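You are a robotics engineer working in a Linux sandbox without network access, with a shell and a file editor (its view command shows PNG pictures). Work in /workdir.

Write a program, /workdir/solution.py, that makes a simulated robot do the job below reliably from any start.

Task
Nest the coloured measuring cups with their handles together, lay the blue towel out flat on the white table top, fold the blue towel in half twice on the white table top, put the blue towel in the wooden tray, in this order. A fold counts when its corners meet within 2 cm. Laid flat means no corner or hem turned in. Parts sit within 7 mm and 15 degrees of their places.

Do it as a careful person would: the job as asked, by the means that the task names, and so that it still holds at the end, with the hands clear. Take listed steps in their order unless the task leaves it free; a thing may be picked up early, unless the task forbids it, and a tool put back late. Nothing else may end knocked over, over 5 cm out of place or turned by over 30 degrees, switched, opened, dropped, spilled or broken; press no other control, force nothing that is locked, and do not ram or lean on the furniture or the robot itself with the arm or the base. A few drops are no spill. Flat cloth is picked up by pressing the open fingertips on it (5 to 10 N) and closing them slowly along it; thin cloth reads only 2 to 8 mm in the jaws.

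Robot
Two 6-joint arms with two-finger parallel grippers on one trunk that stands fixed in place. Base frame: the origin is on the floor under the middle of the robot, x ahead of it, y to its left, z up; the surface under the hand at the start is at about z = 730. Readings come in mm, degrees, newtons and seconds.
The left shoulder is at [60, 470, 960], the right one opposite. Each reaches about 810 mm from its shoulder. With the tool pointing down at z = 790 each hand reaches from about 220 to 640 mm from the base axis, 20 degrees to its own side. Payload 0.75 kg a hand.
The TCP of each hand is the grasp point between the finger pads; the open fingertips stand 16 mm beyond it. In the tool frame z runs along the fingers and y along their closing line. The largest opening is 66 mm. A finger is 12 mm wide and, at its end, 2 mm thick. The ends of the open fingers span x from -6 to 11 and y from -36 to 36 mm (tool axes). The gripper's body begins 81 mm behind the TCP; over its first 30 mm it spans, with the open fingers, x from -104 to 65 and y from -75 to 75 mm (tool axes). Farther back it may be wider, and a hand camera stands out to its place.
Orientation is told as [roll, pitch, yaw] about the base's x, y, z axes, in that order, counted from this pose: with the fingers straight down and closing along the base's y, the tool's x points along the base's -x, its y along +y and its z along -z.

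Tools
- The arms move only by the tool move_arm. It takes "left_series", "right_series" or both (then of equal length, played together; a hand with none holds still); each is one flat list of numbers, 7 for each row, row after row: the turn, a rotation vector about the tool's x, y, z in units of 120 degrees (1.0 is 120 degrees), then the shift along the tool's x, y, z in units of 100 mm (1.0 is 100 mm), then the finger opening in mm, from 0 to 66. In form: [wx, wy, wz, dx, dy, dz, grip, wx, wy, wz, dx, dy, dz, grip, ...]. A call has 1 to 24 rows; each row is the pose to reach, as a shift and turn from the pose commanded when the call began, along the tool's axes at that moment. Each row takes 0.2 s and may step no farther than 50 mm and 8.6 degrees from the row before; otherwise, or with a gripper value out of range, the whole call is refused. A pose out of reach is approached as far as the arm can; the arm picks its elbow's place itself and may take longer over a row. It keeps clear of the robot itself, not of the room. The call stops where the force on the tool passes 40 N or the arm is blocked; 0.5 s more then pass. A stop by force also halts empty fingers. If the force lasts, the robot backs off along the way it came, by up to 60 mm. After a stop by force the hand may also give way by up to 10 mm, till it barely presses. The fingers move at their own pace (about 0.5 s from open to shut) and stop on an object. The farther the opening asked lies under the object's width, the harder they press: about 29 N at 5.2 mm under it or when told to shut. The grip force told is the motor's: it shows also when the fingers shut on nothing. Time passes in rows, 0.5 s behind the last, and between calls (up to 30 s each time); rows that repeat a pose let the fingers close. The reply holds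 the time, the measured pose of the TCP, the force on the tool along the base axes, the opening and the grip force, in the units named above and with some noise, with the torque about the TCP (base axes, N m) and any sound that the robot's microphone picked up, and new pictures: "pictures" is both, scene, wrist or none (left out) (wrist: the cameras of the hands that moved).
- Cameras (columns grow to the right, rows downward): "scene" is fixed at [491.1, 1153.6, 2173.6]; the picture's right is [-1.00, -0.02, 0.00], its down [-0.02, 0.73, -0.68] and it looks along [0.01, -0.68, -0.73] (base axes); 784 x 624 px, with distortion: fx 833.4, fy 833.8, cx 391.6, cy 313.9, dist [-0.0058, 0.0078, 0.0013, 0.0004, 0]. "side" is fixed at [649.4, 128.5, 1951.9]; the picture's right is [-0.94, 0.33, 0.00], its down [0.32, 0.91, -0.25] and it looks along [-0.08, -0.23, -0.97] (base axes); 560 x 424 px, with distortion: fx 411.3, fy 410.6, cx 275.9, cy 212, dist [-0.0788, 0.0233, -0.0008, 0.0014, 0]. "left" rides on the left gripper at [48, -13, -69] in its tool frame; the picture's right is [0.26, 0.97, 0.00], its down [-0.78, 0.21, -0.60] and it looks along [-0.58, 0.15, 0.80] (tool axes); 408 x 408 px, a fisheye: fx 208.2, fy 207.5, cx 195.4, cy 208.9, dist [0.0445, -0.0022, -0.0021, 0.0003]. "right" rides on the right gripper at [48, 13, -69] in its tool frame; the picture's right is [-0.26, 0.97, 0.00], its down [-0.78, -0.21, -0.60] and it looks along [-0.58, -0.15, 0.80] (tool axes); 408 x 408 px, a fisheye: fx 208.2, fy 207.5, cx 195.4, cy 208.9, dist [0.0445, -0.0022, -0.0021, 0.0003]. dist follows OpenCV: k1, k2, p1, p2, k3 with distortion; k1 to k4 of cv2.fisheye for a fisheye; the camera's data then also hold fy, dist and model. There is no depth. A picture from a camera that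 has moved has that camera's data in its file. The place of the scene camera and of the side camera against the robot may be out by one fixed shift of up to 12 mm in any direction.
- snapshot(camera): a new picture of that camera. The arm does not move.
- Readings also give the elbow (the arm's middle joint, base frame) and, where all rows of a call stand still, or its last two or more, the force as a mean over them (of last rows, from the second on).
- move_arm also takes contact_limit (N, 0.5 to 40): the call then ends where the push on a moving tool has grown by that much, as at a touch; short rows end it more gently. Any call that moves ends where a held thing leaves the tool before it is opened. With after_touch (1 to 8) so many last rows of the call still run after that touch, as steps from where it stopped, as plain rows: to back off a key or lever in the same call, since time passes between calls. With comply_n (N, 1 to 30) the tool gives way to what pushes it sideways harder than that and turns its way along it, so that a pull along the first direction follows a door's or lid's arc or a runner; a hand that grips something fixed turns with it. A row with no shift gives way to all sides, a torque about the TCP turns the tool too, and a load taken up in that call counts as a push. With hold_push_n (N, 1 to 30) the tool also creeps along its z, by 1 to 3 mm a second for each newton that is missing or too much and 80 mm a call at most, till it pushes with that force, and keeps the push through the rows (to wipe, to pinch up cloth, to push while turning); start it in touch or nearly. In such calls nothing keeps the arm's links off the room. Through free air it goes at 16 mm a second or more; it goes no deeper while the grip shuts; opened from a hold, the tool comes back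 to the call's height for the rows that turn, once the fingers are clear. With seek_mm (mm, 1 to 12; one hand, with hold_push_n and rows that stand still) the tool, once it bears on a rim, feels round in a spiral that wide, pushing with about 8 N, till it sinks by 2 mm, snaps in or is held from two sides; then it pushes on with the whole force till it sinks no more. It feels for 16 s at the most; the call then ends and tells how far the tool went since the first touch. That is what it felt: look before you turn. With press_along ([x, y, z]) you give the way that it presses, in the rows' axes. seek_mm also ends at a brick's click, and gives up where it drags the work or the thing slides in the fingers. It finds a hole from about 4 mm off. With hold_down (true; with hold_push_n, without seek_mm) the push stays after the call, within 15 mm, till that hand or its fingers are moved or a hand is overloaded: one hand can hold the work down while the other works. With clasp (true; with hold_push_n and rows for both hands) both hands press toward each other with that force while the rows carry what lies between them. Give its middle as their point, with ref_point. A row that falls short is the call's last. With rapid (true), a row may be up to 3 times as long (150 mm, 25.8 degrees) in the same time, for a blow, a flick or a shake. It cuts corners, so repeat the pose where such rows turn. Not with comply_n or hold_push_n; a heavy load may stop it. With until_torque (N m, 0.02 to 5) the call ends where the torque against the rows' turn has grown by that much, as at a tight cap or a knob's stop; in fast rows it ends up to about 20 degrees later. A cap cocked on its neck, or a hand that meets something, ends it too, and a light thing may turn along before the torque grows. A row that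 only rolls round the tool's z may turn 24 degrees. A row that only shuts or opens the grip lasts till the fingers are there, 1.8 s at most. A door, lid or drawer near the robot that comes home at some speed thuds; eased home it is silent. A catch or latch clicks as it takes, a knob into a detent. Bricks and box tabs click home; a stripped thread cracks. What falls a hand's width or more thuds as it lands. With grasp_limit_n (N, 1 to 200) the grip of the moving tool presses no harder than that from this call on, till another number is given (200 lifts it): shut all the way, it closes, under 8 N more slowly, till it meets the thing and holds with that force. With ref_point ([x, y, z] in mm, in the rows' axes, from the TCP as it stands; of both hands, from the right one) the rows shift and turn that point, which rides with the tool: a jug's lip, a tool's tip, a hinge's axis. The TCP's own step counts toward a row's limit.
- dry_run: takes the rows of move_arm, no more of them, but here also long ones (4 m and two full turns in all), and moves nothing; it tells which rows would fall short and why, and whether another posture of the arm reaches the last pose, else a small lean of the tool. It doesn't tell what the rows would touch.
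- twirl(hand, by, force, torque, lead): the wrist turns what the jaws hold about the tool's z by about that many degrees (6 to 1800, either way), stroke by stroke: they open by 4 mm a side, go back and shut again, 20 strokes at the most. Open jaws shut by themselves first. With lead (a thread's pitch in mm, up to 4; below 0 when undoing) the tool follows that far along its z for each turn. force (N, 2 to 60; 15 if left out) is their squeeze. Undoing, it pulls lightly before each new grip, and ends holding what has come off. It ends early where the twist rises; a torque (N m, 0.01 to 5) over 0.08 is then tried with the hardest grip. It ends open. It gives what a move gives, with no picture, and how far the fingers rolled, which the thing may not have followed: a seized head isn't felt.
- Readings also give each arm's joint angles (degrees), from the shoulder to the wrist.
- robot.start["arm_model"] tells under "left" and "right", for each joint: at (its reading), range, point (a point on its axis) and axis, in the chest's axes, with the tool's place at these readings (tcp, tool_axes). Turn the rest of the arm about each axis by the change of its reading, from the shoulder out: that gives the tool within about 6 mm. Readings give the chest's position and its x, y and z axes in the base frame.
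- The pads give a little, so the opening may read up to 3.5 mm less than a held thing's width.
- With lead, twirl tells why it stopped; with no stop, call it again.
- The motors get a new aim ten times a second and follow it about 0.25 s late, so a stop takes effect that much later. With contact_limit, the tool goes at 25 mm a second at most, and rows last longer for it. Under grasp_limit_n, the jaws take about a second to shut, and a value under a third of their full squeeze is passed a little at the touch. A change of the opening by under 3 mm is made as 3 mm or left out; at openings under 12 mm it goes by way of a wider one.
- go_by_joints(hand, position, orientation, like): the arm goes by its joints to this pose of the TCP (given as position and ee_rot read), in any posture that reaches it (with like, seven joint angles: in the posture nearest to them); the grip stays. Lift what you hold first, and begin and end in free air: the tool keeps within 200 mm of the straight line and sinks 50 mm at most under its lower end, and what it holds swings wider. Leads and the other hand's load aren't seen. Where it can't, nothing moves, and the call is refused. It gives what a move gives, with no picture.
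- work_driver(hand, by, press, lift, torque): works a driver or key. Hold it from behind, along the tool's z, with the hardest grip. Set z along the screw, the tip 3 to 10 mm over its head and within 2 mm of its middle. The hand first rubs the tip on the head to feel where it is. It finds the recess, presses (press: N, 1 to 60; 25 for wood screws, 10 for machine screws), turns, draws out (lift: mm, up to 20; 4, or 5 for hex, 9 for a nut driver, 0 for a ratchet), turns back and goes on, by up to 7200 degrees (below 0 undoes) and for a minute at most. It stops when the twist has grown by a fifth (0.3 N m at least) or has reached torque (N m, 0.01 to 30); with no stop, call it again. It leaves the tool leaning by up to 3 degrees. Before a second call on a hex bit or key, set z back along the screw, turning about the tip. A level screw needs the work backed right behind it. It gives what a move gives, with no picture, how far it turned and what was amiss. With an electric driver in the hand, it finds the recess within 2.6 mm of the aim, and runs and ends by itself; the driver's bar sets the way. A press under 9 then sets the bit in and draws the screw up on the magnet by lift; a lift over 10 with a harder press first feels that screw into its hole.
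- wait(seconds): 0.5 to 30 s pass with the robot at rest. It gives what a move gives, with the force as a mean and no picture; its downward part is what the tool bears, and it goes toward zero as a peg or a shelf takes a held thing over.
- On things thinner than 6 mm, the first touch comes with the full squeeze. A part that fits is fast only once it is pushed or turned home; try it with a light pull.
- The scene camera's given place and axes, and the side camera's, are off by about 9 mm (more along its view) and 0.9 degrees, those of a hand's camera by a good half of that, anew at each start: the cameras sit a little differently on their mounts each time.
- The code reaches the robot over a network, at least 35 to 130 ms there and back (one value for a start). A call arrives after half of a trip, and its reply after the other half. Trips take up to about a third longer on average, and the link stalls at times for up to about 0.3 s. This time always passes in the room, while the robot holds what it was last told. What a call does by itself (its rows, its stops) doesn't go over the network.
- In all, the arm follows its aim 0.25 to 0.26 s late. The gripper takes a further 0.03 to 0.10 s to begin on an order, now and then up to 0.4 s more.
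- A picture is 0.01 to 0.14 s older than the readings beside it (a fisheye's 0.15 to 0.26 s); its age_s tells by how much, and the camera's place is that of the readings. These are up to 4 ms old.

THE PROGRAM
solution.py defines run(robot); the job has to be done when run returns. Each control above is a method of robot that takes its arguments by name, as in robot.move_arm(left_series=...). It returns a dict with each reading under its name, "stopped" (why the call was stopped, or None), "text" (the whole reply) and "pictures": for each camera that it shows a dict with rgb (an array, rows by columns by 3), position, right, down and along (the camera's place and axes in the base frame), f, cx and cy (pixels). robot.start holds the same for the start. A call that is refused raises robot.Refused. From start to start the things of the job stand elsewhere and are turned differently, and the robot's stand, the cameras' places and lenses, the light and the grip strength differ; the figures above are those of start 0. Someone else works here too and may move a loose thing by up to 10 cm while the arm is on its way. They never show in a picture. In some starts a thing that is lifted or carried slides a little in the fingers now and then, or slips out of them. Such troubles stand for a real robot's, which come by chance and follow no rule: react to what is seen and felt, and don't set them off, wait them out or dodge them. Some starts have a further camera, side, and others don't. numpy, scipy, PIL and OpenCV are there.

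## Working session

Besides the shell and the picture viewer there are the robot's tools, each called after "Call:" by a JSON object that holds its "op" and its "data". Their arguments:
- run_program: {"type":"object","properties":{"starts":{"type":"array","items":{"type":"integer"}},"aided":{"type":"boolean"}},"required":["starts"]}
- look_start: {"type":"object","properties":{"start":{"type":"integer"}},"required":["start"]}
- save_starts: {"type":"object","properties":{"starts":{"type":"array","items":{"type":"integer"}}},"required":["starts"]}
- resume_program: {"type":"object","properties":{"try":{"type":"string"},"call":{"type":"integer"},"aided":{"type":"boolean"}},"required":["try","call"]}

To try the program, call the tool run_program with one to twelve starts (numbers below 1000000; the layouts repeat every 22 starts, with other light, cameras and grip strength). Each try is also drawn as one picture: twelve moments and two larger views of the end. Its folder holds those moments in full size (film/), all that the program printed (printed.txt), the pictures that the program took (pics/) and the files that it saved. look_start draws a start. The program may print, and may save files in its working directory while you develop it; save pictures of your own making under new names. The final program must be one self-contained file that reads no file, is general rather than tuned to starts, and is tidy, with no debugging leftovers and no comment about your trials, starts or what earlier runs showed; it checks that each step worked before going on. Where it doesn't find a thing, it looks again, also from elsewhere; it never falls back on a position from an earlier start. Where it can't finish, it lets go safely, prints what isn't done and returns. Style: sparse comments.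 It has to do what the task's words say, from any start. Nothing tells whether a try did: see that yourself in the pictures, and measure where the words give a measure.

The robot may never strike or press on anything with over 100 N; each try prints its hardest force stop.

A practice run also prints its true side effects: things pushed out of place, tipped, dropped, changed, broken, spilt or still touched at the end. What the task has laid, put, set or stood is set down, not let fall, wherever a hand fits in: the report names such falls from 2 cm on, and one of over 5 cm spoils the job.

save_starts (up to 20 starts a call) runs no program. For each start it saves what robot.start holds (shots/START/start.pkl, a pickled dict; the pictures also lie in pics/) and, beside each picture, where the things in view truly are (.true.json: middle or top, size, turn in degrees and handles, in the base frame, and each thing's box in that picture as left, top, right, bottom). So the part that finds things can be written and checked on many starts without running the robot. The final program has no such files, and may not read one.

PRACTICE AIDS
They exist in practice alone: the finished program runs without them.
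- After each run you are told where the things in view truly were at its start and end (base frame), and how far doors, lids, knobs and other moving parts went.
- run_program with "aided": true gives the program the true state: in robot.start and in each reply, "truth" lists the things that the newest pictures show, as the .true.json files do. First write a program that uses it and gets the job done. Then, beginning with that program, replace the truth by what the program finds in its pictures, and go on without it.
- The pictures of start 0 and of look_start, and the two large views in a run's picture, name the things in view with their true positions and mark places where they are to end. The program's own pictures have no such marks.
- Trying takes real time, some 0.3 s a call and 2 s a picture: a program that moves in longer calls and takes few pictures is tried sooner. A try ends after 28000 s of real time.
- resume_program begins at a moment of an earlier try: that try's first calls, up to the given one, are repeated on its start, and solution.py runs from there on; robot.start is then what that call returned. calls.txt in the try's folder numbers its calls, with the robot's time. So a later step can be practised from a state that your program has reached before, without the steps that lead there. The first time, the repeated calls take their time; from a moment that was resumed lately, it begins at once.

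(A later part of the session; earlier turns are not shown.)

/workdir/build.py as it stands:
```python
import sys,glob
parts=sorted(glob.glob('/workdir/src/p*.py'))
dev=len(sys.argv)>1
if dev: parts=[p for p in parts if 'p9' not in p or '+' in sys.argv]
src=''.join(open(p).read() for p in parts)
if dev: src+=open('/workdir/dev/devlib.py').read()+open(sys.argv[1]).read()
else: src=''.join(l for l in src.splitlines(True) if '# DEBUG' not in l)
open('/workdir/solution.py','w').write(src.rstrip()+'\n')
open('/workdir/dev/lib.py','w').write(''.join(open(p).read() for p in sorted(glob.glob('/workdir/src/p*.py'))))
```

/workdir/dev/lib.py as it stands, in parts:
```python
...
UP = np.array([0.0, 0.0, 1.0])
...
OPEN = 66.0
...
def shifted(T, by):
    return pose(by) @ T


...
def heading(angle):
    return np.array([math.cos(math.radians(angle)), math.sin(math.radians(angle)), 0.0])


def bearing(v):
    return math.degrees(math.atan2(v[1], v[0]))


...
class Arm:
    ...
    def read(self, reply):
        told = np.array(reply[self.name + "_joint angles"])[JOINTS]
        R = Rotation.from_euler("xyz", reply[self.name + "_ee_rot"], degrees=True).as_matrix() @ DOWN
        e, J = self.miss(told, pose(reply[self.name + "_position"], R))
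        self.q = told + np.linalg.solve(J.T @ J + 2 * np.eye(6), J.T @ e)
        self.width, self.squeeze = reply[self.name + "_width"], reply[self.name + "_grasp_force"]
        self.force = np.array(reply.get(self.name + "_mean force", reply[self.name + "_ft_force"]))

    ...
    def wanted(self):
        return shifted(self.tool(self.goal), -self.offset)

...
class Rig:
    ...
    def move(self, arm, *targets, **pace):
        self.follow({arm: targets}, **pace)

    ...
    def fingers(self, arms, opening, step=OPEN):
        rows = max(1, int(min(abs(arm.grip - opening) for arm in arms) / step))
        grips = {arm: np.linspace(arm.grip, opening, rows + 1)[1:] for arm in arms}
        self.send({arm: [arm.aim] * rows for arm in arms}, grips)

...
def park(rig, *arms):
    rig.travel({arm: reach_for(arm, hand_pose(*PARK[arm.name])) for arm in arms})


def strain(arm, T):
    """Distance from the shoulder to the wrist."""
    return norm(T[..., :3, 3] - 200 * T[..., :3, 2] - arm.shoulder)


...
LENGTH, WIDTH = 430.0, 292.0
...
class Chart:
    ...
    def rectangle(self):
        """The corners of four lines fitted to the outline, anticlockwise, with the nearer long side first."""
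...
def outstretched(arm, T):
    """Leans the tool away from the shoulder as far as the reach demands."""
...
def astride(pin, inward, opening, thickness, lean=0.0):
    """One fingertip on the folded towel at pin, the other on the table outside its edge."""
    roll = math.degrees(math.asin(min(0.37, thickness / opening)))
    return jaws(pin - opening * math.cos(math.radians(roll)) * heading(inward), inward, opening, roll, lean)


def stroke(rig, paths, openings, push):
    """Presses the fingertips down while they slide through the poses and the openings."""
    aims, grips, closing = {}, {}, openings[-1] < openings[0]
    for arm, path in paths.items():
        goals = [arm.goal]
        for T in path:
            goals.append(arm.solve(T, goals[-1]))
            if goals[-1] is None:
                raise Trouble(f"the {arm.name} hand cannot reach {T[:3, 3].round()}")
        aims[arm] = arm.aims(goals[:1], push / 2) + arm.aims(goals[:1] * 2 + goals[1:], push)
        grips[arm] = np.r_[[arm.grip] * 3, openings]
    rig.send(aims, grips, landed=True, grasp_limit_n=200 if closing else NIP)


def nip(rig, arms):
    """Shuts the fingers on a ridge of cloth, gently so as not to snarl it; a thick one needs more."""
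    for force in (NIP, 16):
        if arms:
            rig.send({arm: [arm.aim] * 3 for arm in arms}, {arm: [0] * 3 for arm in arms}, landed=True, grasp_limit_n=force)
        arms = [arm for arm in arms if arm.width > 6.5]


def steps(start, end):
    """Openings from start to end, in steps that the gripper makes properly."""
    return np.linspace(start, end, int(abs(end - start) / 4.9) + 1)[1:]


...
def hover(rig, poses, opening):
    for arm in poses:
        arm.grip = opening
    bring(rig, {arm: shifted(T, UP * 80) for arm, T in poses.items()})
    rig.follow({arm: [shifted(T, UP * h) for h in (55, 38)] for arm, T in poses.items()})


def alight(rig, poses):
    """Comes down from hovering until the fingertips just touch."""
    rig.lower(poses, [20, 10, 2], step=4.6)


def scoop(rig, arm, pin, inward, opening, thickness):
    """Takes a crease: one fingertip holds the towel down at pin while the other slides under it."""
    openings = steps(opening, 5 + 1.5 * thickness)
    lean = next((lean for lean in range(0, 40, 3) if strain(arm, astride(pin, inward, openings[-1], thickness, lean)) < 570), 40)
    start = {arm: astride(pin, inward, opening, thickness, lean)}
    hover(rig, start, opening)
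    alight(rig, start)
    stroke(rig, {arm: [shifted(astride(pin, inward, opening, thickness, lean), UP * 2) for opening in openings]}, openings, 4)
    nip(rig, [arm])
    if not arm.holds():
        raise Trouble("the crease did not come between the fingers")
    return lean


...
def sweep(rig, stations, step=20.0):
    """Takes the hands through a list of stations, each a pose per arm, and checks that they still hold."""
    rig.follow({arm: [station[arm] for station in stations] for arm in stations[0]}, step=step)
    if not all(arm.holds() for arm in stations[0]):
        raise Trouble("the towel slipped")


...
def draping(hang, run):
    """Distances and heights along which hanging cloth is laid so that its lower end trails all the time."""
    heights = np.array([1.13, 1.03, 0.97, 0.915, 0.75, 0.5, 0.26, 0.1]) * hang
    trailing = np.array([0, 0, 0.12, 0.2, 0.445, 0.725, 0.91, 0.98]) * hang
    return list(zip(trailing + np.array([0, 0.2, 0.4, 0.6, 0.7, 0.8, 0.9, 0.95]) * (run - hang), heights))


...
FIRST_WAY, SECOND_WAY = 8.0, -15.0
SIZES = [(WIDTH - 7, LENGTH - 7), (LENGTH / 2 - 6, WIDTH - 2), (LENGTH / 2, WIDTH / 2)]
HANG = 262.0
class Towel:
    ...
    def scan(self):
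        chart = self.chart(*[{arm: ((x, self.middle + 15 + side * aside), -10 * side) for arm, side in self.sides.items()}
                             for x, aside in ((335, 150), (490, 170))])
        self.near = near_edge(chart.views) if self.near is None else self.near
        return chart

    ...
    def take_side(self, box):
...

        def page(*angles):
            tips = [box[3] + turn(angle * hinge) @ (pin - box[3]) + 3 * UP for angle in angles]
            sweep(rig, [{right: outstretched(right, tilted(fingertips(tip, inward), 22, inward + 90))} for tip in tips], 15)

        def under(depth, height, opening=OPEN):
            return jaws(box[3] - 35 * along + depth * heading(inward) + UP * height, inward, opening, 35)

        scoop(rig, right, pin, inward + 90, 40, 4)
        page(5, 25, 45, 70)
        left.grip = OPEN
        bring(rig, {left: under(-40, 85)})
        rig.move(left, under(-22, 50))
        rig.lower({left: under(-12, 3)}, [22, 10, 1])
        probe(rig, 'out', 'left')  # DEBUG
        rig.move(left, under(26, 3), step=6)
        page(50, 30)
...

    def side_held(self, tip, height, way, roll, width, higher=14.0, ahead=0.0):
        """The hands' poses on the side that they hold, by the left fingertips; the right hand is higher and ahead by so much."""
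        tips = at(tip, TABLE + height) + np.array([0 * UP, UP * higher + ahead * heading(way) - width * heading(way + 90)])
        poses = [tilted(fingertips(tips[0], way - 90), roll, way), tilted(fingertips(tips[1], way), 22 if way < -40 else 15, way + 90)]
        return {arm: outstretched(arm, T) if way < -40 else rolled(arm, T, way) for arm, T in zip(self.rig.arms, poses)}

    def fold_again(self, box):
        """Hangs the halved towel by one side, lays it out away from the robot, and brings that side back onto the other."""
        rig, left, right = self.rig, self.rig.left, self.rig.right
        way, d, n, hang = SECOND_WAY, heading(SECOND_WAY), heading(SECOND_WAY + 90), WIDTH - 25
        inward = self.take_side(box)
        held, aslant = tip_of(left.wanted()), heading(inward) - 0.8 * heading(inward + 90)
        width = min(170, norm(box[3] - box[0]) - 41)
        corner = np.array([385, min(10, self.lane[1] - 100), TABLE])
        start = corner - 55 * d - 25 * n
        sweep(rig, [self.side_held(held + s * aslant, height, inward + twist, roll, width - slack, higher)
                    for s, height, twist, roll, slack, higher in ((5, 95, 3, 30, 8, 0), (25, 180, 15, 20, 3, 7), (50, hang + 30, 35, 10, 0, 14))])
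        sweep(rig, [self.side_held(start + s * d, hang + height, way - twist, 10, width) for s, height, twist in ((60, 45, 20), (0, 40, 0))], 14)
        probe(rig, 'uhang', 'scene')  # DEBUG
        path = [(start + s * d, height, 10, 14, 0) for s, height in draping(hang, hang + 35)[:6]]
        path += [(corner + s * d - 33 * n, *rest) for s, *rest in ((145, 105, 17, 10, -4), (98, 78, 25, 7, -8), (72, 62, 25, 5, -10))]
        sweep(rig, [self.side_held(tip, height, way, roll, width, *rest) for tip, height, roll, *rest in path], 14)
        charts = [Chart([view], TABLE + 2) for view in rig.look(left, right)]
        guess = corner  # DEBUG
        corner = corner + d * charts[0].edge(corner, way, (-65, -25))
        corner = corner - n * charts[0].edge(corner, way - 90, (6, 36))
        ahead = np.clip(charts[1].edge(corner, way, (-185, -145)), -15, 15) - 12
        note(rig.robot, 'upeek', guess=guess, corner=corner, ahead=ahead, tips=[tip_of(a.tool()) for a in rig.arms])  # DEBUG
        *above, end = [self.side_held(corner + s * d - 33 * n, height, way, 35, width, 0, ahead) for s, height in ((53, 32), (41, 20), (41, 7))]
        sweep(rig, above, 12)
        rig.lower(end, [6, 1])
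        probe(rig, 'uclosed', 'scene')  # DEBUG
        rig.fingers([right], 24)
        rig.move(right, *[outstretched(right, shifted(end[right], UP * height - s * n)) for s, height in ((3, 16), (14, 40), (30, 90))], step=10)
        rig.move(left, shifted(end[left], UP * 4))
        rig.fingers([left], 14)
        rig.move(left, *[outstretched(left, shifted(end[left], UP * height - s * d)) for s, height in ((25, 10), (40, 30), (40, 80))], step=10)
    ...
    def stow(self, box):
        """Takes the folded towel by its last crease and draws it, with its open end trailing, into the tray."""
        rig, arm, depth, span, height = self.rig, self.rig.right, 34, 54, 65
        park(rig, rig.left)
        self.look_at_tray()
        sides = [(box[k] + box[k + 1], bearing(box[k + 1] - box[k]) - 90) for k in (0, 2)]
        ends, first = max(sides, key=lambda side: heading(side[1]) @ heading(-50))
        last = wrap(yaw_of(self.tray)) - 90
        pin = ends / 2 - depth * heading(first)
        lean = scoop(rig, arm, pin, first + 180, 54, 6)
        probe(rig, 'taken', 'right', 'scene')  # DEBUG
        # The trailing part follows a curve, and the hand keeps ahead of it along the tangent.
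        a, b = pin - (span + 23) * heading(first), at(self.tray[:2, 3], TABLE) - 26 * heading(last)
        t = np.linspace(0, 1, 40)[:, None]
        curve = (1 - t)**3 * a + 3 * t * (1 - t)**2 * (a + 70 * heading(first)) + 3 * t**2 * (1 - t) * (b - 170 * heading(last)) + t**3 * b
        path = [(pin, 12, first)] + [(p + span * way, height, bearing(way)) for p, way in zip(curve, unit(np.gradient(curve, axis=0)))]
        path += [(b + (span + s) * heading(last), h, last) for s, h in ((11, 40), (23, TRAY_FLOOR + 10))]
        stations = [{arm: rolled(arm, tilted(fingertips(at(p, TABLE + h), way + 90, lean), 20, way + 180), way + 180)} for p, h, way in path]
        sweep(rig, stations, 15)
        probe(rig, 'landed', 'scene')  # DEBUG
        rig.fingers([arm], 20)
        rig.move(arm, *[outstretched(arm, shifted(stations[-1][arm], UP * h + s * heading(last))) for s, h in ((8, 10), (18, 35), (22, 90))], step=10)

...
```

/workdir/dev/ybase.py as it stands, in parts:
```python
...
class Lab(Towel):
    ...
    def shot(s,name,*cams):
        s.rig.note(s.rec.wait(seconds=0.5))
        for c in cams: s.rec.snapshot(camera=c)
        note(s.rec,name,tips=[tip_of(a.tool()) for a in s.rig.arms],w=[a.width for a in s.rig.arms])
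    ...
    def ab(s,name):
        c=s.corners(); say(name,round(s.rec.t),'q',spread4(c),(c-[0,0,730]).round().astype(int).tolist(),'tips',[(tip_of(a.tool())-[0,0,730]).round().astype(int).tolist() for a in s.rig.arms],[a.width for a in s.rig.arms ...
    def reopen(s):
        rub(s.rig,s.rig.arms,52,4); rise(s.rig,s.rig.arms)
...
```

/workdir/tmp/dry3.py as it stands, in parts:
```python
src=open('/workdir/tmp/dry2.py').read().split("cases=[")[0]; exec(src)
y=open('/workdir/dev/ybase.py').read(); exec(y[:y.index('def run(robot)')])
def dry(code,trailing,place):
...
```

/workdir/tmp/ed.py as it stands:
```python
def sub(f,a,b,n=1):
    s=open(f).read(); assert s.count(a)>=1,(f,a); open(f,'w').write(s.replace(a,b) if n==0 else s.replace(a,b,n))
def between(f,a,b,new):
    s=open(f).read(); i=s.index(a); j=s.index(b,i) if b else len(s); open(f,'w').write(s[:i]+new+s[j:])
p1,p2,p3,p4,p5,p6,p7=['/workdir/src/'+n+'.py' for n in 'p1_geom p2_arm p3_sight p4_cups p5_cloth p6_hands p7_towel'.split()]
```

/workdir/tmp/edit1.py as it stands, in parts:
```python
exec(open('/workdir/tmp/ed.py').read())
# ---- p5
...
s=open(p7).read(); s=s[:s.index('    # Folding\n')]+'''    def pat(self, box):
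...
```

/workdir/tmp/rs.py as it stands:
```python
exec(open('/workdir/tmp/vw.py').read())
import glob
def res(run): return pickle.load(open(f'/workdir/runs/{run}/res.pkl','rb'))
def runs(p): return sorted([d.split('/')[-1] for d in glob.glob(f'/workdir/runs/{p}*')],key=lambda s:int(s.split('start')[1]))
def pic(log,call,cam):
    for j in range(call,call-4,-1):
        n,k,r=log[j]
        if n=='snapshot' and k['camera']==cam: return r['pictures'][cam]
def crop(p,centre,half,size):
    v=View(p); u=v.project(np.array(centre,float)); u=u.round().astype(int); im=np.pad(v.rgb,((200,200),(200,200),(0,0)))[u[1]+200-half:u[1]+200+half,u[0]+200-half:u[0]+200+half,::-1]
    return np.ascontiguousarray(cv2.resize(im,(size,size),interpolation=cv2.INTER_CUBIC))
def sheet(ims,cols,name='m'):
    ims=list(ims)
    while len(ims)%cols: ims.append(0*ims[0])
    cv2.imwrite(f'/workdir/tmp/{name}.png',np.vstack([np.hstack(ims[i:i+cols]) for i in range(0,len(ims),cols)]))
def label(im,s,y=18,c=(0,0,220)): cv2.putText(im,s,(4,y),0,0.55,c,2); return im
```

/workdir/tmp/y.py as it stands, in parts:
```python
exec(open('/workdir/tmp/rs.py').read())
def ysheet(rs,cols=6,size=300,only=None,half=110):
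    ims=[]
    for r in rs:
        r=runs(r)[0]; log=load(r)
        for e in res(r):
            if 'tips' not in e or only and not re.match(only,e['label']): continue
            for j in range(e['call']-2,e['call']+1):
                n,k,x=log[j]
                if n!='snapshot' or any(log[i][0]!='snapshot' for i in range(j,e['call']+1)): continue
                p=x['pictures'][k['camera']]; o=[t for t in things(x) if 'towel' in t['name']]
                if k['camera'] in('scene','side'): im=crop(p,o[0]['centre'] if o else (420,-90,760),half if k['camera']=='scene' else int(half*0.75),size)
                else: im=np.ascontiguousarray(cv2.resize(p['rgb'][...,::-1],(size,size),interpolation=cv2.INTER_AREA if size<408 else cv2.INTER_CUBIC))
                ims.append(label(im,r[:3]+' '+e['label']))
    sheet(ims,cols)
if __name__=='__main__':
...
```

View /workdir/tmp/m.png

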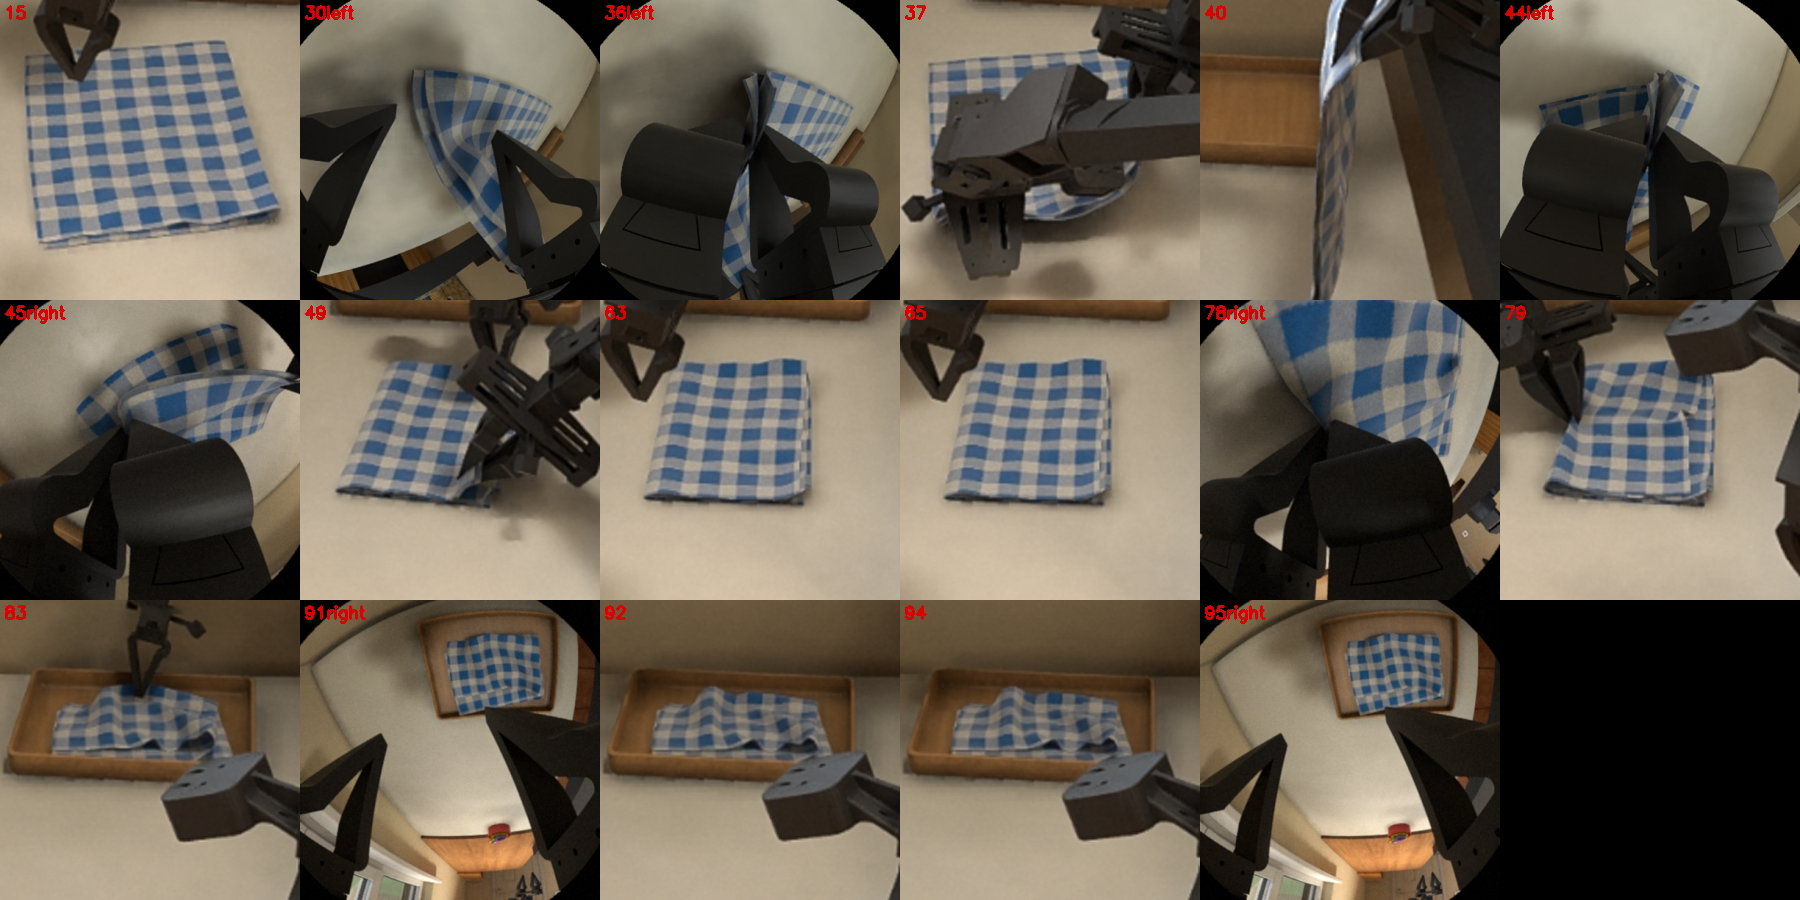

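```bash
cd /workdir && python3 - <<'E'
exec(open('/workdir/tmp/ed.py').read())
sub(p7,"(LENGTH / 2, WIDTH / 2)]","(WIDTH / 2 - 6, LENGTH / 2 - 3)]")
sub(p7,"higher=14.0, ahead=0.0","ahead=0.0")
sub(p7,"UP * higher + ahead * heading(way)","ahead * heading(way)")
sub(p7,"the right hand is higher and ahead by so much","the right hand may be ahead")
sub(p7,"width - slack, higher)\n                    for s, height, twist, roll, slack, higher in ((5, 95, 3, 30, 8, 0), (25, 180, 15, 20, 3, 7), (50, hang + 30, 35, 10, 0, 14))]","width - slack)\n                    for s, height, twist, roll, slack in ((5, 95, 3, 30, 8), (25, 180, 15, 20, 3), (50, hang + 30, 35, 10, 0))]")
sub(p7,"corner - 55 * d - 25 * n","corner - 55 * d - 12 * n")
between(p7,"        path = [(start + s * d, height, 10, 14, 0)","        charts =","""        path = [(start + s * d, height, 10) for s, height in draping(hang, hang + 35)[:6]]
        path += [(corner + s * d - 30 * n, height, roll) for s, height, roll in ((145, 105, 17), (98, 78, 25), (72, 62, 25))]
        sweep(rig, [self.side_held(tip, height, way, roll, width) for tip, height, roll in path], 14)
""")
sub(p7,"(-185, -145)), -15, 15) - 12","(-185, -145)), -25, 25) - 10")
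sub(p7,"35, width, 0, ahead)","35, width, ahead)")
f='/workdir/dev/ybase.py'
sub(f,"    def reopen(","""    def grabtest(s,depth,opening,thickness,push,end=14,share=0.5,k=2,lift=True):
        rig,R=s.rig,s.rig.right; box=s.scan().rectangle(); park(rig,rig.left); c0=s.ab('before'); a,b=box[k],box[k-3]; inward=bearing(b-a)+90; pin=a+share*(b-a)+depth*heading(inward); d=-heading(inward)
        lean=next((l for l in range(0,40,3) if strain(R,astride(pin,inward,end,thickness,l))<570),40); P=lambda o:astride(pin,inward,o,thickness,lean)
        hover(rig,{R:P(opening)},opening); alight(rig,{R:P(opening)}); s.shot('take0','right')
        os_=steps(opening,end); stroke(rig,{R:[shifted(P(o),UP*2) for o in os_]},os_,push); s.shot('take1','right'); s.ab('rubbed'); nip(rig,[R]); s.shot('take2','right','scene'); s.ab('taken')
        T=R.wanted(); sweep(rig,[{R:outstretched(R,shifted(T,x*d+UP*h))} for x,h in((0,12),(-20,60),(10,60),(50,60))],15); s.shot('drag','right','scene'); s.ab('dragged')
        sweep(rig,[{R:outstretched(R,shifted(T,x*d+UP*h))} for x,h in((60,30),(70,5))],15); rig.fingers([R],24); rig.move(R,*[outstretched(R,shifted(T,x*d+UP*h)) for x,h in((78,15),(88,40),(88,90))],step=10); s.shot('free','scene'); s.ab('free')
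    def reopen(""")
open('tmp/q/18.todo','w').write('''# 070_start72 492
T.grabtest(36,56,2,8)
''')
open('tmp/q/19.todo','w').write('''# 070_start72 492
T.grabtest(46,66,3,8)
''')
E
python3 build.py dev/ybase.py; sed -n 490,494p runs/070_start72/calls.txt | cut -c1-120
```

```text
490 695.4 s snapshot
491 696.5 s wait
492 696.5 s snapshot
493 699.0 s move_arm
494 701.7 s move_arm
```

Call:
{"op": "resume_program", "data": {"try": "070_start72", "call": 492, "aided": true}}

```text
start 72: the program ran to its end; ended at 731 s after 38 calls; force stops 0; side effects: none; picture: runs/071_start72/film.png
truly, at the start (base frame, mm): plastic measure middle [520.0, 187.0, 753.0], turned 2.0 degrees; plastic measure middle [644.0, -54.0, 753.0], turned -12.0 degrees; plastic measure middle [290.0, 296.0, 753.0], turned 106.0 degrees; plastic measure middle [330.0, 135.0, 752.0], turned -177.0 degrees; plastic measure middle [539.0, 321.0, 752.0], turned -12.0 degrees; plastic measure middle [375.0, 22.0, 752.0], turned -179.0 degrees; plastic measure middle [256.0, -59.0, 751.0], turned -8.0 degrees; blue towel middle [467.0, -225.0, 763.0], its own corners [[522.0, -235.0, 731.0], [405.0, -333.0, 731.0], [485.0, -299.0, 757.0], [450.0, -86.0, 731.0]], 19% lying open; white table top top [545.0, -140.0, 730.0], turned 90.0 degrees; wooden tray top [414.0, -475.0, 736.0], turned -94.0 degrees
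truly, at the end (base frame, mm): plastic measure middle [432.0, 303.0, 753.0], turned 58.0 degrees; plastic measure middle [434.0, 304.0, 757.0], turned 58.0 degrees; plastic measure middle [433.0, 304.0, 761.0], turned 58.0 degrees; plastic measure middle [429.0, 303.0, 764.0], turned 60.0 degrees; plastic measure middle [428.0, 304.0, 768.0], turned 57.0 degrees; plastic measure middle [427.0, 305.0, 771.0], turned 55.0 degrees; plastic measure middle [429.0, 304.0, 775.0], turned 58.0 degrees; blue towel middle [482.0, -139.0, 734.0], its own corners [[414.0, -32.0, 747.0], [436.0, -45.0, 738.0], [416.0, -32.0, 731.0], [414.0, -42.0, 744.0]], 27% lying open; white table top top [545.0, -140.0, 730.0], turned 90.0 degrees; wooden tray top [414.0, -475.0, 736.0], turned -94.0 degrees; wooden tray middle [414.0, -475.0, 745.0], turned -94.0 degrees
before 704 q 18 [[367, -33, 18], [371, -31, 16], [368, -32, 1], [367, -44, 14]] tips [[298, 329, 254], [491, -248, 233]] [66.0, 65.6] top 755.0
rubbed 718 q 18 [[357, -32, 18], [366, -41, 13], [358, -31, 1], [357, -43, 14]] tips [[295, 330, 254], [478, -149, 2]] [66.0, 14.4] top 764.0
taken 721 q 19 [[357, -32, 18], [367, -43, 12], [358, -31, 1], [357, -43, 14]] tips [[295, 330, 254], [478, -148, 3]] [66.0, 4.1] top 764.0
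dragged 724 q 26 [[417, -34, 17], [438, -47, 8], [419, -33, 1], [415, -43, 14]] tips [[295, 330, 254], [525, -148, 66]] [66.0, 2.3] top 812.0
free 731 q 27 [[415, -33, 17], [437, -46, 8], [417, -33, 1], [415, -43, 14]] tips [[295, 330, 254], [565, -153, 96]] [66.0, 24.3] top 761.0
clock 2714 2785
```

Call:
{"op": "resume_program", "data": {"try": "070_start72", "call": 492, "aided": true}}

```text
start 72: the program ran to its end; ended at 731 s after 38 calls; force stops 0; side effects: none; picture: runs/072_start72/film.png
truly, at the start (base frame, mm): plastic measure middle [520.0, 187.0, 753.0], turned 2.0 degrees; plastic measure middle [644.0, -54.0, 753.0], turned -12.0 degrees; plastic measure middle [290.0, 296.0, 753.0], turned 106.0 degrees; plastic measure middle [330.0, 135.0, 752.0], turned -177.0 degrees; plastic measure middle [539.0, 321.0, 752.0], turned -12.0 degrees; plastic measure middle [375.0, 22.0, 752.0], turned -179.0 degrees; plastic measure middle [256.0, -59.0, 751.0], turned -8.0 degrees; blue towel middle [467.0, -225.0, 763.0], its own corners [[522.0, -235.0, 731.0], [405.0, -333.0, 731.0], [485.0, -299.0, 757.0], [450.0, -86.0, 731.0]], 19% lying open; white table top top [545.0, -140.0, 730.0], turned 90.0 degrees; wooden tray top [414.0, -475.0, 736.0], turned -94.0 degrees
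truly, at the end (base frame, mm): plastic measure middle [432.0, 303.0, 753.0], turned 58.0 degrees; plastic measure middle [434.0, 304.0, 757.0], turned 58.0 degrees; plastic measure middle [433.0, 304.0, 761.0], turned 58.0 degrees; plastic measure middle [429.0, 303.0, 764.0], turned 60.0 degrees; plastic measure middle [428.0, 304.0, 768.0], turned 57.0 degrees; plastic measure middle [427.0, 305.0, 771.0], turned 55.0 degrees; plastic measure middle [429.0, 304.0, 775.0], turned 58.0 degrees; blue towel middle [500.0, -143.0, 735.0], its own corners [[438.0, -32.0, 739.0], [447.0, -36.0, 739.0], [441.0, -33.0, 731.0], [435.0, -38.0, 738.0]], 25% lying open; white table top top [545.0, -140.0, 730.0], turned 90.0 degrees; wooden tray top [414.0, -475.0, 736.0], turned -94.0 degrees; wooden tray middle [414.0, -475.0, 745.0], turned -94.0 degrees
before 704 q 18 [[367, -33, 18], [371, -31, 16], [368, -32, 1], [367, -44, 14]] tips [[298, 328, 254], [491, -248, 232]] [66.0, 65.6] top 755.0
rubbed 717 q 18 [[376, -33, 18], [383, -32, 16], [376, -32, 1], [374, -44, 14]] tips [[296, 330, 253], [468, -148, 3]] [66.0, 12.7] top 764.0
taken 720 q 18 [[376, -33, 18], [383, -32, 16], [376, -32, 1], [375, -44, 14]] tips [[295, 330, 253], [468, -148, 3]] [66.0, 7.8] top 763.0
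dragged 724 q 12 [[442, -34, 8], [450, -36, 9], [446, -35, 1], [439, -39, 7]] tips [[295, 330, 253], [517, -148, 62]] [66.0, 3.4] top 814.0
free 731 q 12 [[439, -33, 9], [448, -37, 9], [442, -34, 1], [436, -39, 8]] tips [[295, 331, 254], [553, -153, 94]] [66.0, 24.4] top 762.0
clock 2858 2944
```

```bash
cd /workdir && python3 tmp/y.py 071 072 cols=7 size=260 half=70
```

```text
(no output)
```

View /workdir/tmp/m.png

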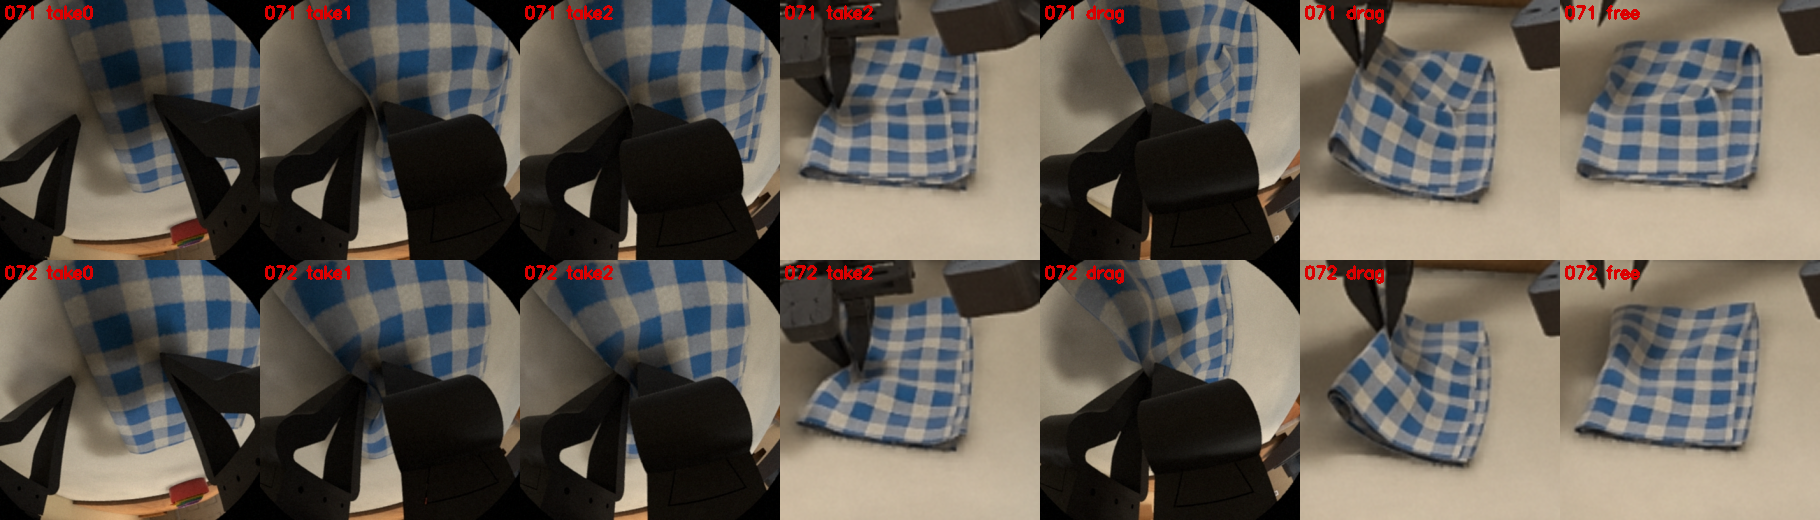

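```bash
cd /workdir && python3 - <<'E'
exec(open('/workdir/tmp/ed.py').read())
between(p6,"def scoop(","    lean = next(",'''def scoop(rig, arm, pin, inward, opening, thickness, push):
    """Takes a crease: one fingertip holds the towel down at pin while the other slides under it."""
    openings = steps(opening, 11 + opening // 18)
''')
sub(p6,"11 + opening // 18","max(11, opening - 52)")
sub(p6,"openings, 4)\n    nip(rig, [arm])","openings, push)\n    nip(rig, [arm])")
sub(p7,"inward + 90, 40, 4)","inward + 90, 40, 4, 4)")
sub(p7,"self.rig.right, 34, 54, 65","self.rig.right, 48, 42, 65")
sub(p7,"first + 180, 54, 6)","first + 180, OPEN, 3, 8)")
sub(p7,"TABLE) - 26 * heading(last)","TABLE) - 28 * heading(last)")
E
grep -av "flaws\|span\|hem \|shut\|tray" runs/055_start69/dbg.txt | head -90 | cut -c1-170
```

```text
yellow left 0 [-0.5 -0.2  0.6] [324. 154.]
  grasp [ 0.3  0.4 -0.7] [-0.6 -0.2 -1.4]
  held 43 [ 1.4  0.1 -2.2] [1.  0.1 2.8] 2.0
red left -12 [ 0.1 -0.3  1.1] [410. 230.]
  grasp [-0.1  0.4  0. ] [-0.1 -0.9  0.5]
  held 49 [ 0.6 -0.6 -2.8] [ 0.3 -0.3 -0. ] 2.5
orange right 43 [-1.5 -1.7  1.3] [310.   0.]
  grasp [0.4 0.5 0.1] [1.  0.3 1.4]
  held 46 [ 3.4  0.  -4.5] [2.3 0.7 3. ] 2.2
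orange left 0 [-0.7  2.   1.9] nest
  grasp [ 0.1 -0.4 -0. ] [ 0.6 -0.2 -0.7]
  held 51 [ 2.1 -0.8 -3.4] [ 0.2 -0.6 -4.6] 1.8
  outer [ 0.1 -0.5 -0.6] [0. 0. 0.] 0
  in [-0.6 -0.9 -0.7] [ 1.7 -1.8  2.3]
  down [-0.3 -1.1  0.4] [ 1.  -0.2  1.7]
  nest 0.5 [np.float64(2.2)] 130
yellow left 0 [-0.1  0.2  0.2] nest
  grasp [-0.2 -0.4 -0.4] [-0.8 -0.3 -2.6]
  held 38 [ 1.5  1.1 -0. ] [0.9 2.7 1.9] 2.0
  outer [ 0.1 -1.  -1.1] [ 0.5 -3.2  4.6] 1
  in [-0.3  0.3  1.6] [0.8 0.  2.1]
  down [0.3 0.7 1.5] [ 1.4 -0.9  3.2]
  nest -1.1 [np.float64(1.3), np.float64(0.9)] 156
green left 0 [-1.   1.2  0.2] nest
  grasp [-0.7  0.2 -0.6] [ 0.1 -0.9 -0.3]
  held 31 [-2.7 -1.1 -0.4] [ 3.  -2.2  0.3] 2.2
  outer [ 1.2 -1.8  1.4] [ 1.1 -1.   9.6] 1
  in [ 0.7  0.7 -0.7] [ 0.8 -0.6  1.9]
  down [0.1 1.5 0.6] [ 1.1 -0.9  3.3]
  nest -0.8 [np.float64(1.4), np.float64(2.0), np.float64(3.0)] 182
teal left 43 [-1.1 -0.8 -0.7] [324.  84.]
  grasp [-1.2 -1.5 -0.4] [ 0.8 -0.1  0. ]
missed the teal cup
teal left 43 [ 50.4 -52.2  -1. ] [324.  84.]
there is no way to take the teal cup
there is no way to take the teal cup
there is no way to take the teal cup
there is no way to take the teal cup
there is no way to take the teal cup
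there is no way to take the teal cup
there is no way to take the teal cup
there is no way to take the teal cup
there is no way to take the teal cup
there is no way to take the teal cup
there is no way to take the teal cup
there is no way to take the teal cup
there is no way to take the teal cup
there is no way to take the teal cup
there is no way to take the teal cup
there is no way to take the teal cup
there is no way to take the teal cup
there is no way to take the teal cup
there is no way to take the teal cup
there is no way to take the teal cup
there is no way to take the teal cup
there is no way to take the teal cup
there is no way to take the teal cup
there is no way to take the teal cup
there is no way to take the teal cup
there is no way to take the teal cup
there is no way to take the teal cup
there is no way to take the teal cup
there is no way to take the teal cup
there is no way to take the teal cup
there is no way to take the teal cup
there is no way to take the teal cup
wall 191 pics 22 sim 280
```

```bash
cd /workdir && grep -av "flaws\|span\|hem \|shut\|tray" runs/055_start67/dbg.txt | awk '/^## N/{exit}{print}' | cut -c1-150; sed -n 1,140p src/p3_sight.py
```

```text
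yellow left 0 [ 2.2 -0.7 -2.3] [296. 294.]
  grasp [-0.8  0.3 -0.7] [-0.6  0.3 -2.5]
missed the yellow cup
the yellow cup is not in its place
yellow left 0 [ 1.8  0.5 -0.6] [296. 308.]
  grasp [ 0.8 -0.2  0.1] [-0.8  0.  -2. ]
  held 37 [ 0.7 -0.  -1.9] [1.6 3.  0. ] 1.9
red left 0 [-0.8  1.   1.4] [410. 290.]
  grasp [-1.5  0.3  0.1] [-0.4  0.1  0.3]
  held 35 [ 2.5 -1.  -0.7] [ 1.7  0.  -1.9] 2.4
orange right 30 [-1.  -0.4  1.7] [310.  56.]
  grasp [ 0.3 -1.5 -0.3] [ 1.5 -0.9  2.4]
  held 46 [ 1.8  1.  -3.9] [ 3.  -0.1  7. ] 1.9
orange left 0 [0.4 2.8 1.3] nest
  grasp [ 0.7  0.4 -0.2] [-0.1  0.7 -1. ]
  held 45 [ 1.4 -1.5 -0.3] [-1.8  2.1 -3.7] 1.4
  outer [ 0.8  0.4 -0.8] [0. 0. 0.] 31
  in [ 0.  -0.4  0.7] [0.5 0.2 1.8]
  down [ 0.  -1.2  1.1] [ 1.2 -0.3  2.1]
  nest -1.0 [np.float64(3.3)] 167
yellow left 0 [1.  0.2 1.5] nest
  grasp [0.2 0.4 0.2] [-1.7  0.7 -1.5]
  held 33 [ 1.3  0.8 -2.1] [0.4 3.9 0. ] 1.7
  outer [ 1.2 -1.3 -1.6] [ 3.3 -0.8  5.1] 31
  in [0.6 0.3 0.7] [0.7 0.  2.3]
  down [ 0.7  0.4 -0.5] [ 0.9 -0.6  1. ]
  nest 0.2 [np.float64(2.8), np.float64(1.1)] 192
green left 0 [0.4 0.3 0.9] nest
  grasp [-0.5 -0.5  0.6] [-0.8 -0.5 -0.9]
  held 46 [ 1.3  0.7 -2.1] [-0.6  0.4  3.7] 1.9
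  outer [ 3.4 -1.8  0.6] [ 2.8 -2.8  6.6] 31
  in [ 0.3 -0.1 -0.9] [1.6 0.4 1.6]
  down [ 1.3  1.4 -1.1] [ 1.  -0.8  2.5]
  nest 0.6 [np.float64(3.4), np.float64(5.8), np.float64(3.4)] 216
teal left 0 [-0.1 -0.4  0.2] nest
  grasp [ 2.5 -0.7  0.6] [ 1.1 -1.5 -1. ]
  held 41 [ 1.2  0.7 -1.6] [-0.5  0.1 -0.6] 2.4
  outer [-3.9  0.5 -1.4] [-0.9 -1.1 12. ] 30
  in [ 0.5 -0.4 -0.2] [0.3 0.3 2.5]
  down [ 1.   0.2 -0.5] [ 0.4 -0.1  3.2]
  nest -9.6 [np.float64(2.8), np.float64(6.8), np.float64(0.8), np.float64(2.3)] 242
  nest -5.7 [np.float64(2.9), np.float64(4.8), np.float64(1.0), np.float64(2.7)] 255
pink left 0 [-0.3  0.6 -0.7] nest
  grasp [-0.6  0.9  0.1] [ 0.  -0.4  1.2]
  held 47 [ 0.8  0.5 -5.7] [ 0.  -0.1  5.2] 2.4
  outer [ 0.2 -1.3 -2. ] [-1.6  0.7 15.5] 27
  in [ 0.1 -0.9  0.5] [ 1.  -0.4  3. ]
  down [ 1.3 -1.4  2.1] [-3.3  2.1  2. ]
  nest -0.1 [np.float64(3.0), np.float64(4.3), np.float64(1.1), np.float64(3.8), np.float64(2.5)] 280
purple left 0 [0.2 1.1 0.9] nest
  grasp [-1.   0.1  0.5] [-1.2 -0.4 -0.5]
  held 51 [ 1.3  0.7 -1.7] [-0.3  0.4  4.8] 2.6
  outer [ 1.  -1.  -0.8] [ 2.7 -1.2 20.6] 32
  in [-0.7  0.1 -0.5] [ 1.2 -0.2  2.8]
  down [-1.1 -0.8  0. ] [ 1.1 -1.3  1.7]
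  nest -0.8 [np.float64(3.0), np.float64(3.3), np.float64(0.8), np.float64(3.0), np.float64(2.4), np.float64(1.8)] 306

# ---------------------------------------------------------------- seeing the cups

# name, radius, height, hue range, least saturation; largest first
CUP_KINDS = [("red", 59.85, 46.6, -12, 9, 0.40), ("orange", 44.9, 45.9, 10, 31, 0.62),
             ("yellow", 41.2, 45.4, 35, 60, 0.40), ("green", 35.1, 44.6, 95, 160, 0.25),
             ("teal", 30.5, 44.0, 165, 201, 0.30), ("pink", 26.05, 42.9, 305, 347, 0.22),
             ("purple", 19.45, 42.4, 235, 290, 0.28)]
HANDLE = 50.0
WALL = 2.0
CELL = 2.0
GRID = np.stack(np.meshgrid(np.arange(100, 920, CELL), np.arange(-420, 440, CELL), [TABLE]), -1)[:, :, 0]


def peak(scores, near=None, within=None):
    if near is not None:
        scores = np.where(norm((GRID - near)[..., :2]) < within, scores, -1)
    best = np.unravel_index(scores.argmax(), scores.shape)
    return GRID[best], float(scores[best])


def balance(view):
    """Adds the picture's colours relative to the white table top."""
    height, width = view.rgb.shape[:2]
    uv = np.stack(np.meshgrid(np.arange(4, width, 4), np.arange(4, height, 4)), -1).reshape(-1, 2)
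    x, y, _ = view.on_plane(uv, TABLE).T
    colours = view.rgb[uv[:, 1], uv[:, 0]].astype(float)
    bright = colours.max(1)
    pale = (colours.min(1) > 0.55 * bright) & (bright < 250) & (colours[:, 2] < 1.15 * colours[:, 0])
    on_table = pale & (x > 270) & (x < 800) & (y > -400) & (y < 240)
    pick = on_table if on_table.sum() > 60 else pale
    pick &= bright > 0.6 * np.percentile(bright[pick], 80)
    view.white = np.median(colours[pick], 0).astype(np.float32)
    view.image = cv2.GaussianBlur(view.rgb.astype(np.float32), (0, 0), 0.6) / view.white
    view.hue, view.saturation, view.value = cv2.split(cv2.cvtColor(view.image, cv2.COLOR_RGB2HSV))
    view.dark = (view.value < 0.36) & (view.saturation * view.value < 0.09)
    return view


def unblocked(view):
    """From 0 on the fingers, the lens's rim and other dark things to 1 well clear of them."""
    free = np.uint8(~cv2.morphologyEx(np.uint8(view.dark), cv2.MORPH_OPEN, np.ones((5, 5))).astype(bool))
    for side in (-1, 1):
        uv = view.pixels(carry(inv(view.arm.mount), finger_points(view.opening, side)))
        cv2.fillConvexPoly(free, cv2.convexHull(np.int32(uv)), 0)
    free[[0, -1]] = free[:, [0, -1]] = 0
    return ((cv2.distanceTransform(free, cv2.DIST_L2, 3) - 5) / 12).clip(0, 1)


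class Cup:
    """One measuring cup; its frame sits in the middle of its foot, with x along the handle."""

    def __init__(self, name, radius, height, hue_from, hue_to, saturation):
        self.name, self.radius, self.height = name, radius, height
        self.colour = hue_from, hue_to, saturation
        self.pose = None
        self.nested = self.shifted = False
        self.foot, self.doubts = TABLE, 0

    def mask(self, view, vivid=False):
        """Pixels of the cup's colour; vivid leaves out what could be wood or floor tiles."""
        low, high, saturation = self.colour
        mask = ((view.hue - low) % 360 < high - low) & (view.saturation > min(saturation, 0.33)) & ~view.dark
        if vivid and saturation > 0.5:
            mask &= (view.saturation > saturation) & (view.value > 0.5)
        return np.float32(mask)

    def scores(self, view):
        """For each place on GRID, how well the cup's colour fills a disc of its size at rim and foot level."""
        mask = np.float32(binary_fill_holes(self.mask(view, vivid=True)))
        hull = sample(mask, view.project(GRID + UP * (self.foot - TABLE + self.height)))
        if not self.nested:
            hull *= sample(mask, view.project(GRID))
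        span = CELL * np.arange(-(self.radius + 12) // CELL, (self.radius + 12) // CELL + 2)
        r = np.hypot(*np.meshgrid(span, span))
        disc, ring = r < self.radius - 1, (r > self.radius + 3) & (r < self.radius + 12)
        return cv2.filter2D(hull, -1, np.float32(disc / disc.sum() - ring / ring.sum()), borderType=cv2.BORDER_CONSTANT)

    def handle_yaw(self, view, place):
        """The bearing of the handle, and how clearly it shows."""
        yaws = np.arange(0, 360, 2)
        along = np.array([heading(a) for a in yaws])[:, None, None]
        across = np.cross(UP, along)
        reach = np.arange(self.radius + 8, self.radius + HANDLE - 3, 3)[None, :, None, None]
        mask = self.mask(view)

        def cover(offsets):
            points = place + UP * self.height + along * reach + across * np.array(offsets)[:, None]
            return sample(mask, view.project(points.reshape(len(yaws), -1, 3))).mean(1)

        score = cover([-6, -3, 0, 3, 6]) - cover([-18, -14, 14, 18])
        score = (score + np.roll(score, 1) + np.roll(score, -1)) / 3
        return float(yaws[score.argmax()]), float(score.max())

    def handle_missing(self, view):
        """Tells whether the picture shows something else where the handle should be. Glare may have bleached it."""
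        low, high, _ = self.colour
        tinted = ((view.hue - low + 8) % 360 < high - low + 16) & (view.saturation > 0.1) & ~view.dark
        reach = np.arange(self.radius + 10, self.radius + HANDLE - 5, 2)
        uv = view.project(carry(self.pose, np.c_[reach, 0 * reach, 0 * reach + self.height]))[None]
        coloured = sample(cv2.dilate(cv2.medianBlur(np.uint8(tinted), 3), np.ones((7, 7))), uv)
        return ((sample(unblocked(view), uv) > 0.5) & (coloured < 0.5)).mean() > 0.6

    def outline(self, eye):
        """Points of the silhouette as seen from eye, their tangents and their outward directions."""
        radius, height = self.radius, self.height
        radial = np.array([heading(a) for a in np.arange(3, 360, 6)])
        near = radial @ eye > radius
        if self.nested:
            radial, near = radial[~near], near[~near]
        points = [np.where(near[:, None], radial * (radius - 0.3) + UP * 0.3, radial * radius + UP * height)]
        tangents = [np.cross(UP, radial)]
        outward = [radial + np.where(near[:, None], -UP, UP) * 0.7]
        if not self.nested and norm(eye[:2]) > radius + 3:
            for side in (-1, 1):
                r = heading(bearing(eye) + side * math.degrees(math.acos(radius / norm(eye[:2]))))
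                points.append(r * radius + UP * np.linspace(5, height - 5, 7)[:, None])
                tangents.append(np.tile(UP, (7, 1)))
                outward.append(np.tile(r, (7, 1)))
        x = np.linspace(4, HANDLE - 9, 8)
        half = 7.1 + 3.9 * x / HANDLE
        rim = np.vstack([np.c_[x, half], np.c_[x, -half], np.c_[[HANDLE] * 3, [-3, 0, 3]]])
        rim = np.c_[rim + [radius, 0], np.full(len(rim), height)]
        out = np.array([[0, 1, 0]] * 8 + [[0, -1, 0]] * 8 + [[1, 0, 0]] * 3, float)
        rim[:, 2] -= 2.5 * (((eye - rim) * out).sum(1) > 0)
        return np.vstack(points + [rim]), np.vstack(tangents + [np.cross(UP, out)]), np.vstack(outward + [out])

    def edges(self, view, seen, reach):
        """Silhouette points, with the pixels and normals of the colour edges found within reach of them.

        seen is the cup's pose in the camera's frame.
        """
        points, tangents, outward = self.outline(inv(seen)[:3, 3])
        uv = view.pixels(carry(seen, points))
        along = view.pixels(carry(seen, points + tangents / 2)) - uv
        normals = unit(along[:, ::-1] * [1, -1])
        normals *= np.sign((normals * (view.pixels(carry(seen, points + outward / 2)) - uv)).sum(1))[:, None]
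        offsets = np.arange(-reach - 3, reach + 3.01, 0.5)
        cut = sample(self.mask(view), uv[:, None] + normals[:, None] * offsets[:, None])
        steps = np.lib.stride_tricks.sliding_window_view(cut, 13, 1) @ (np.r_[np.ones(6), 0, -np.ones(6)] / 6)
```

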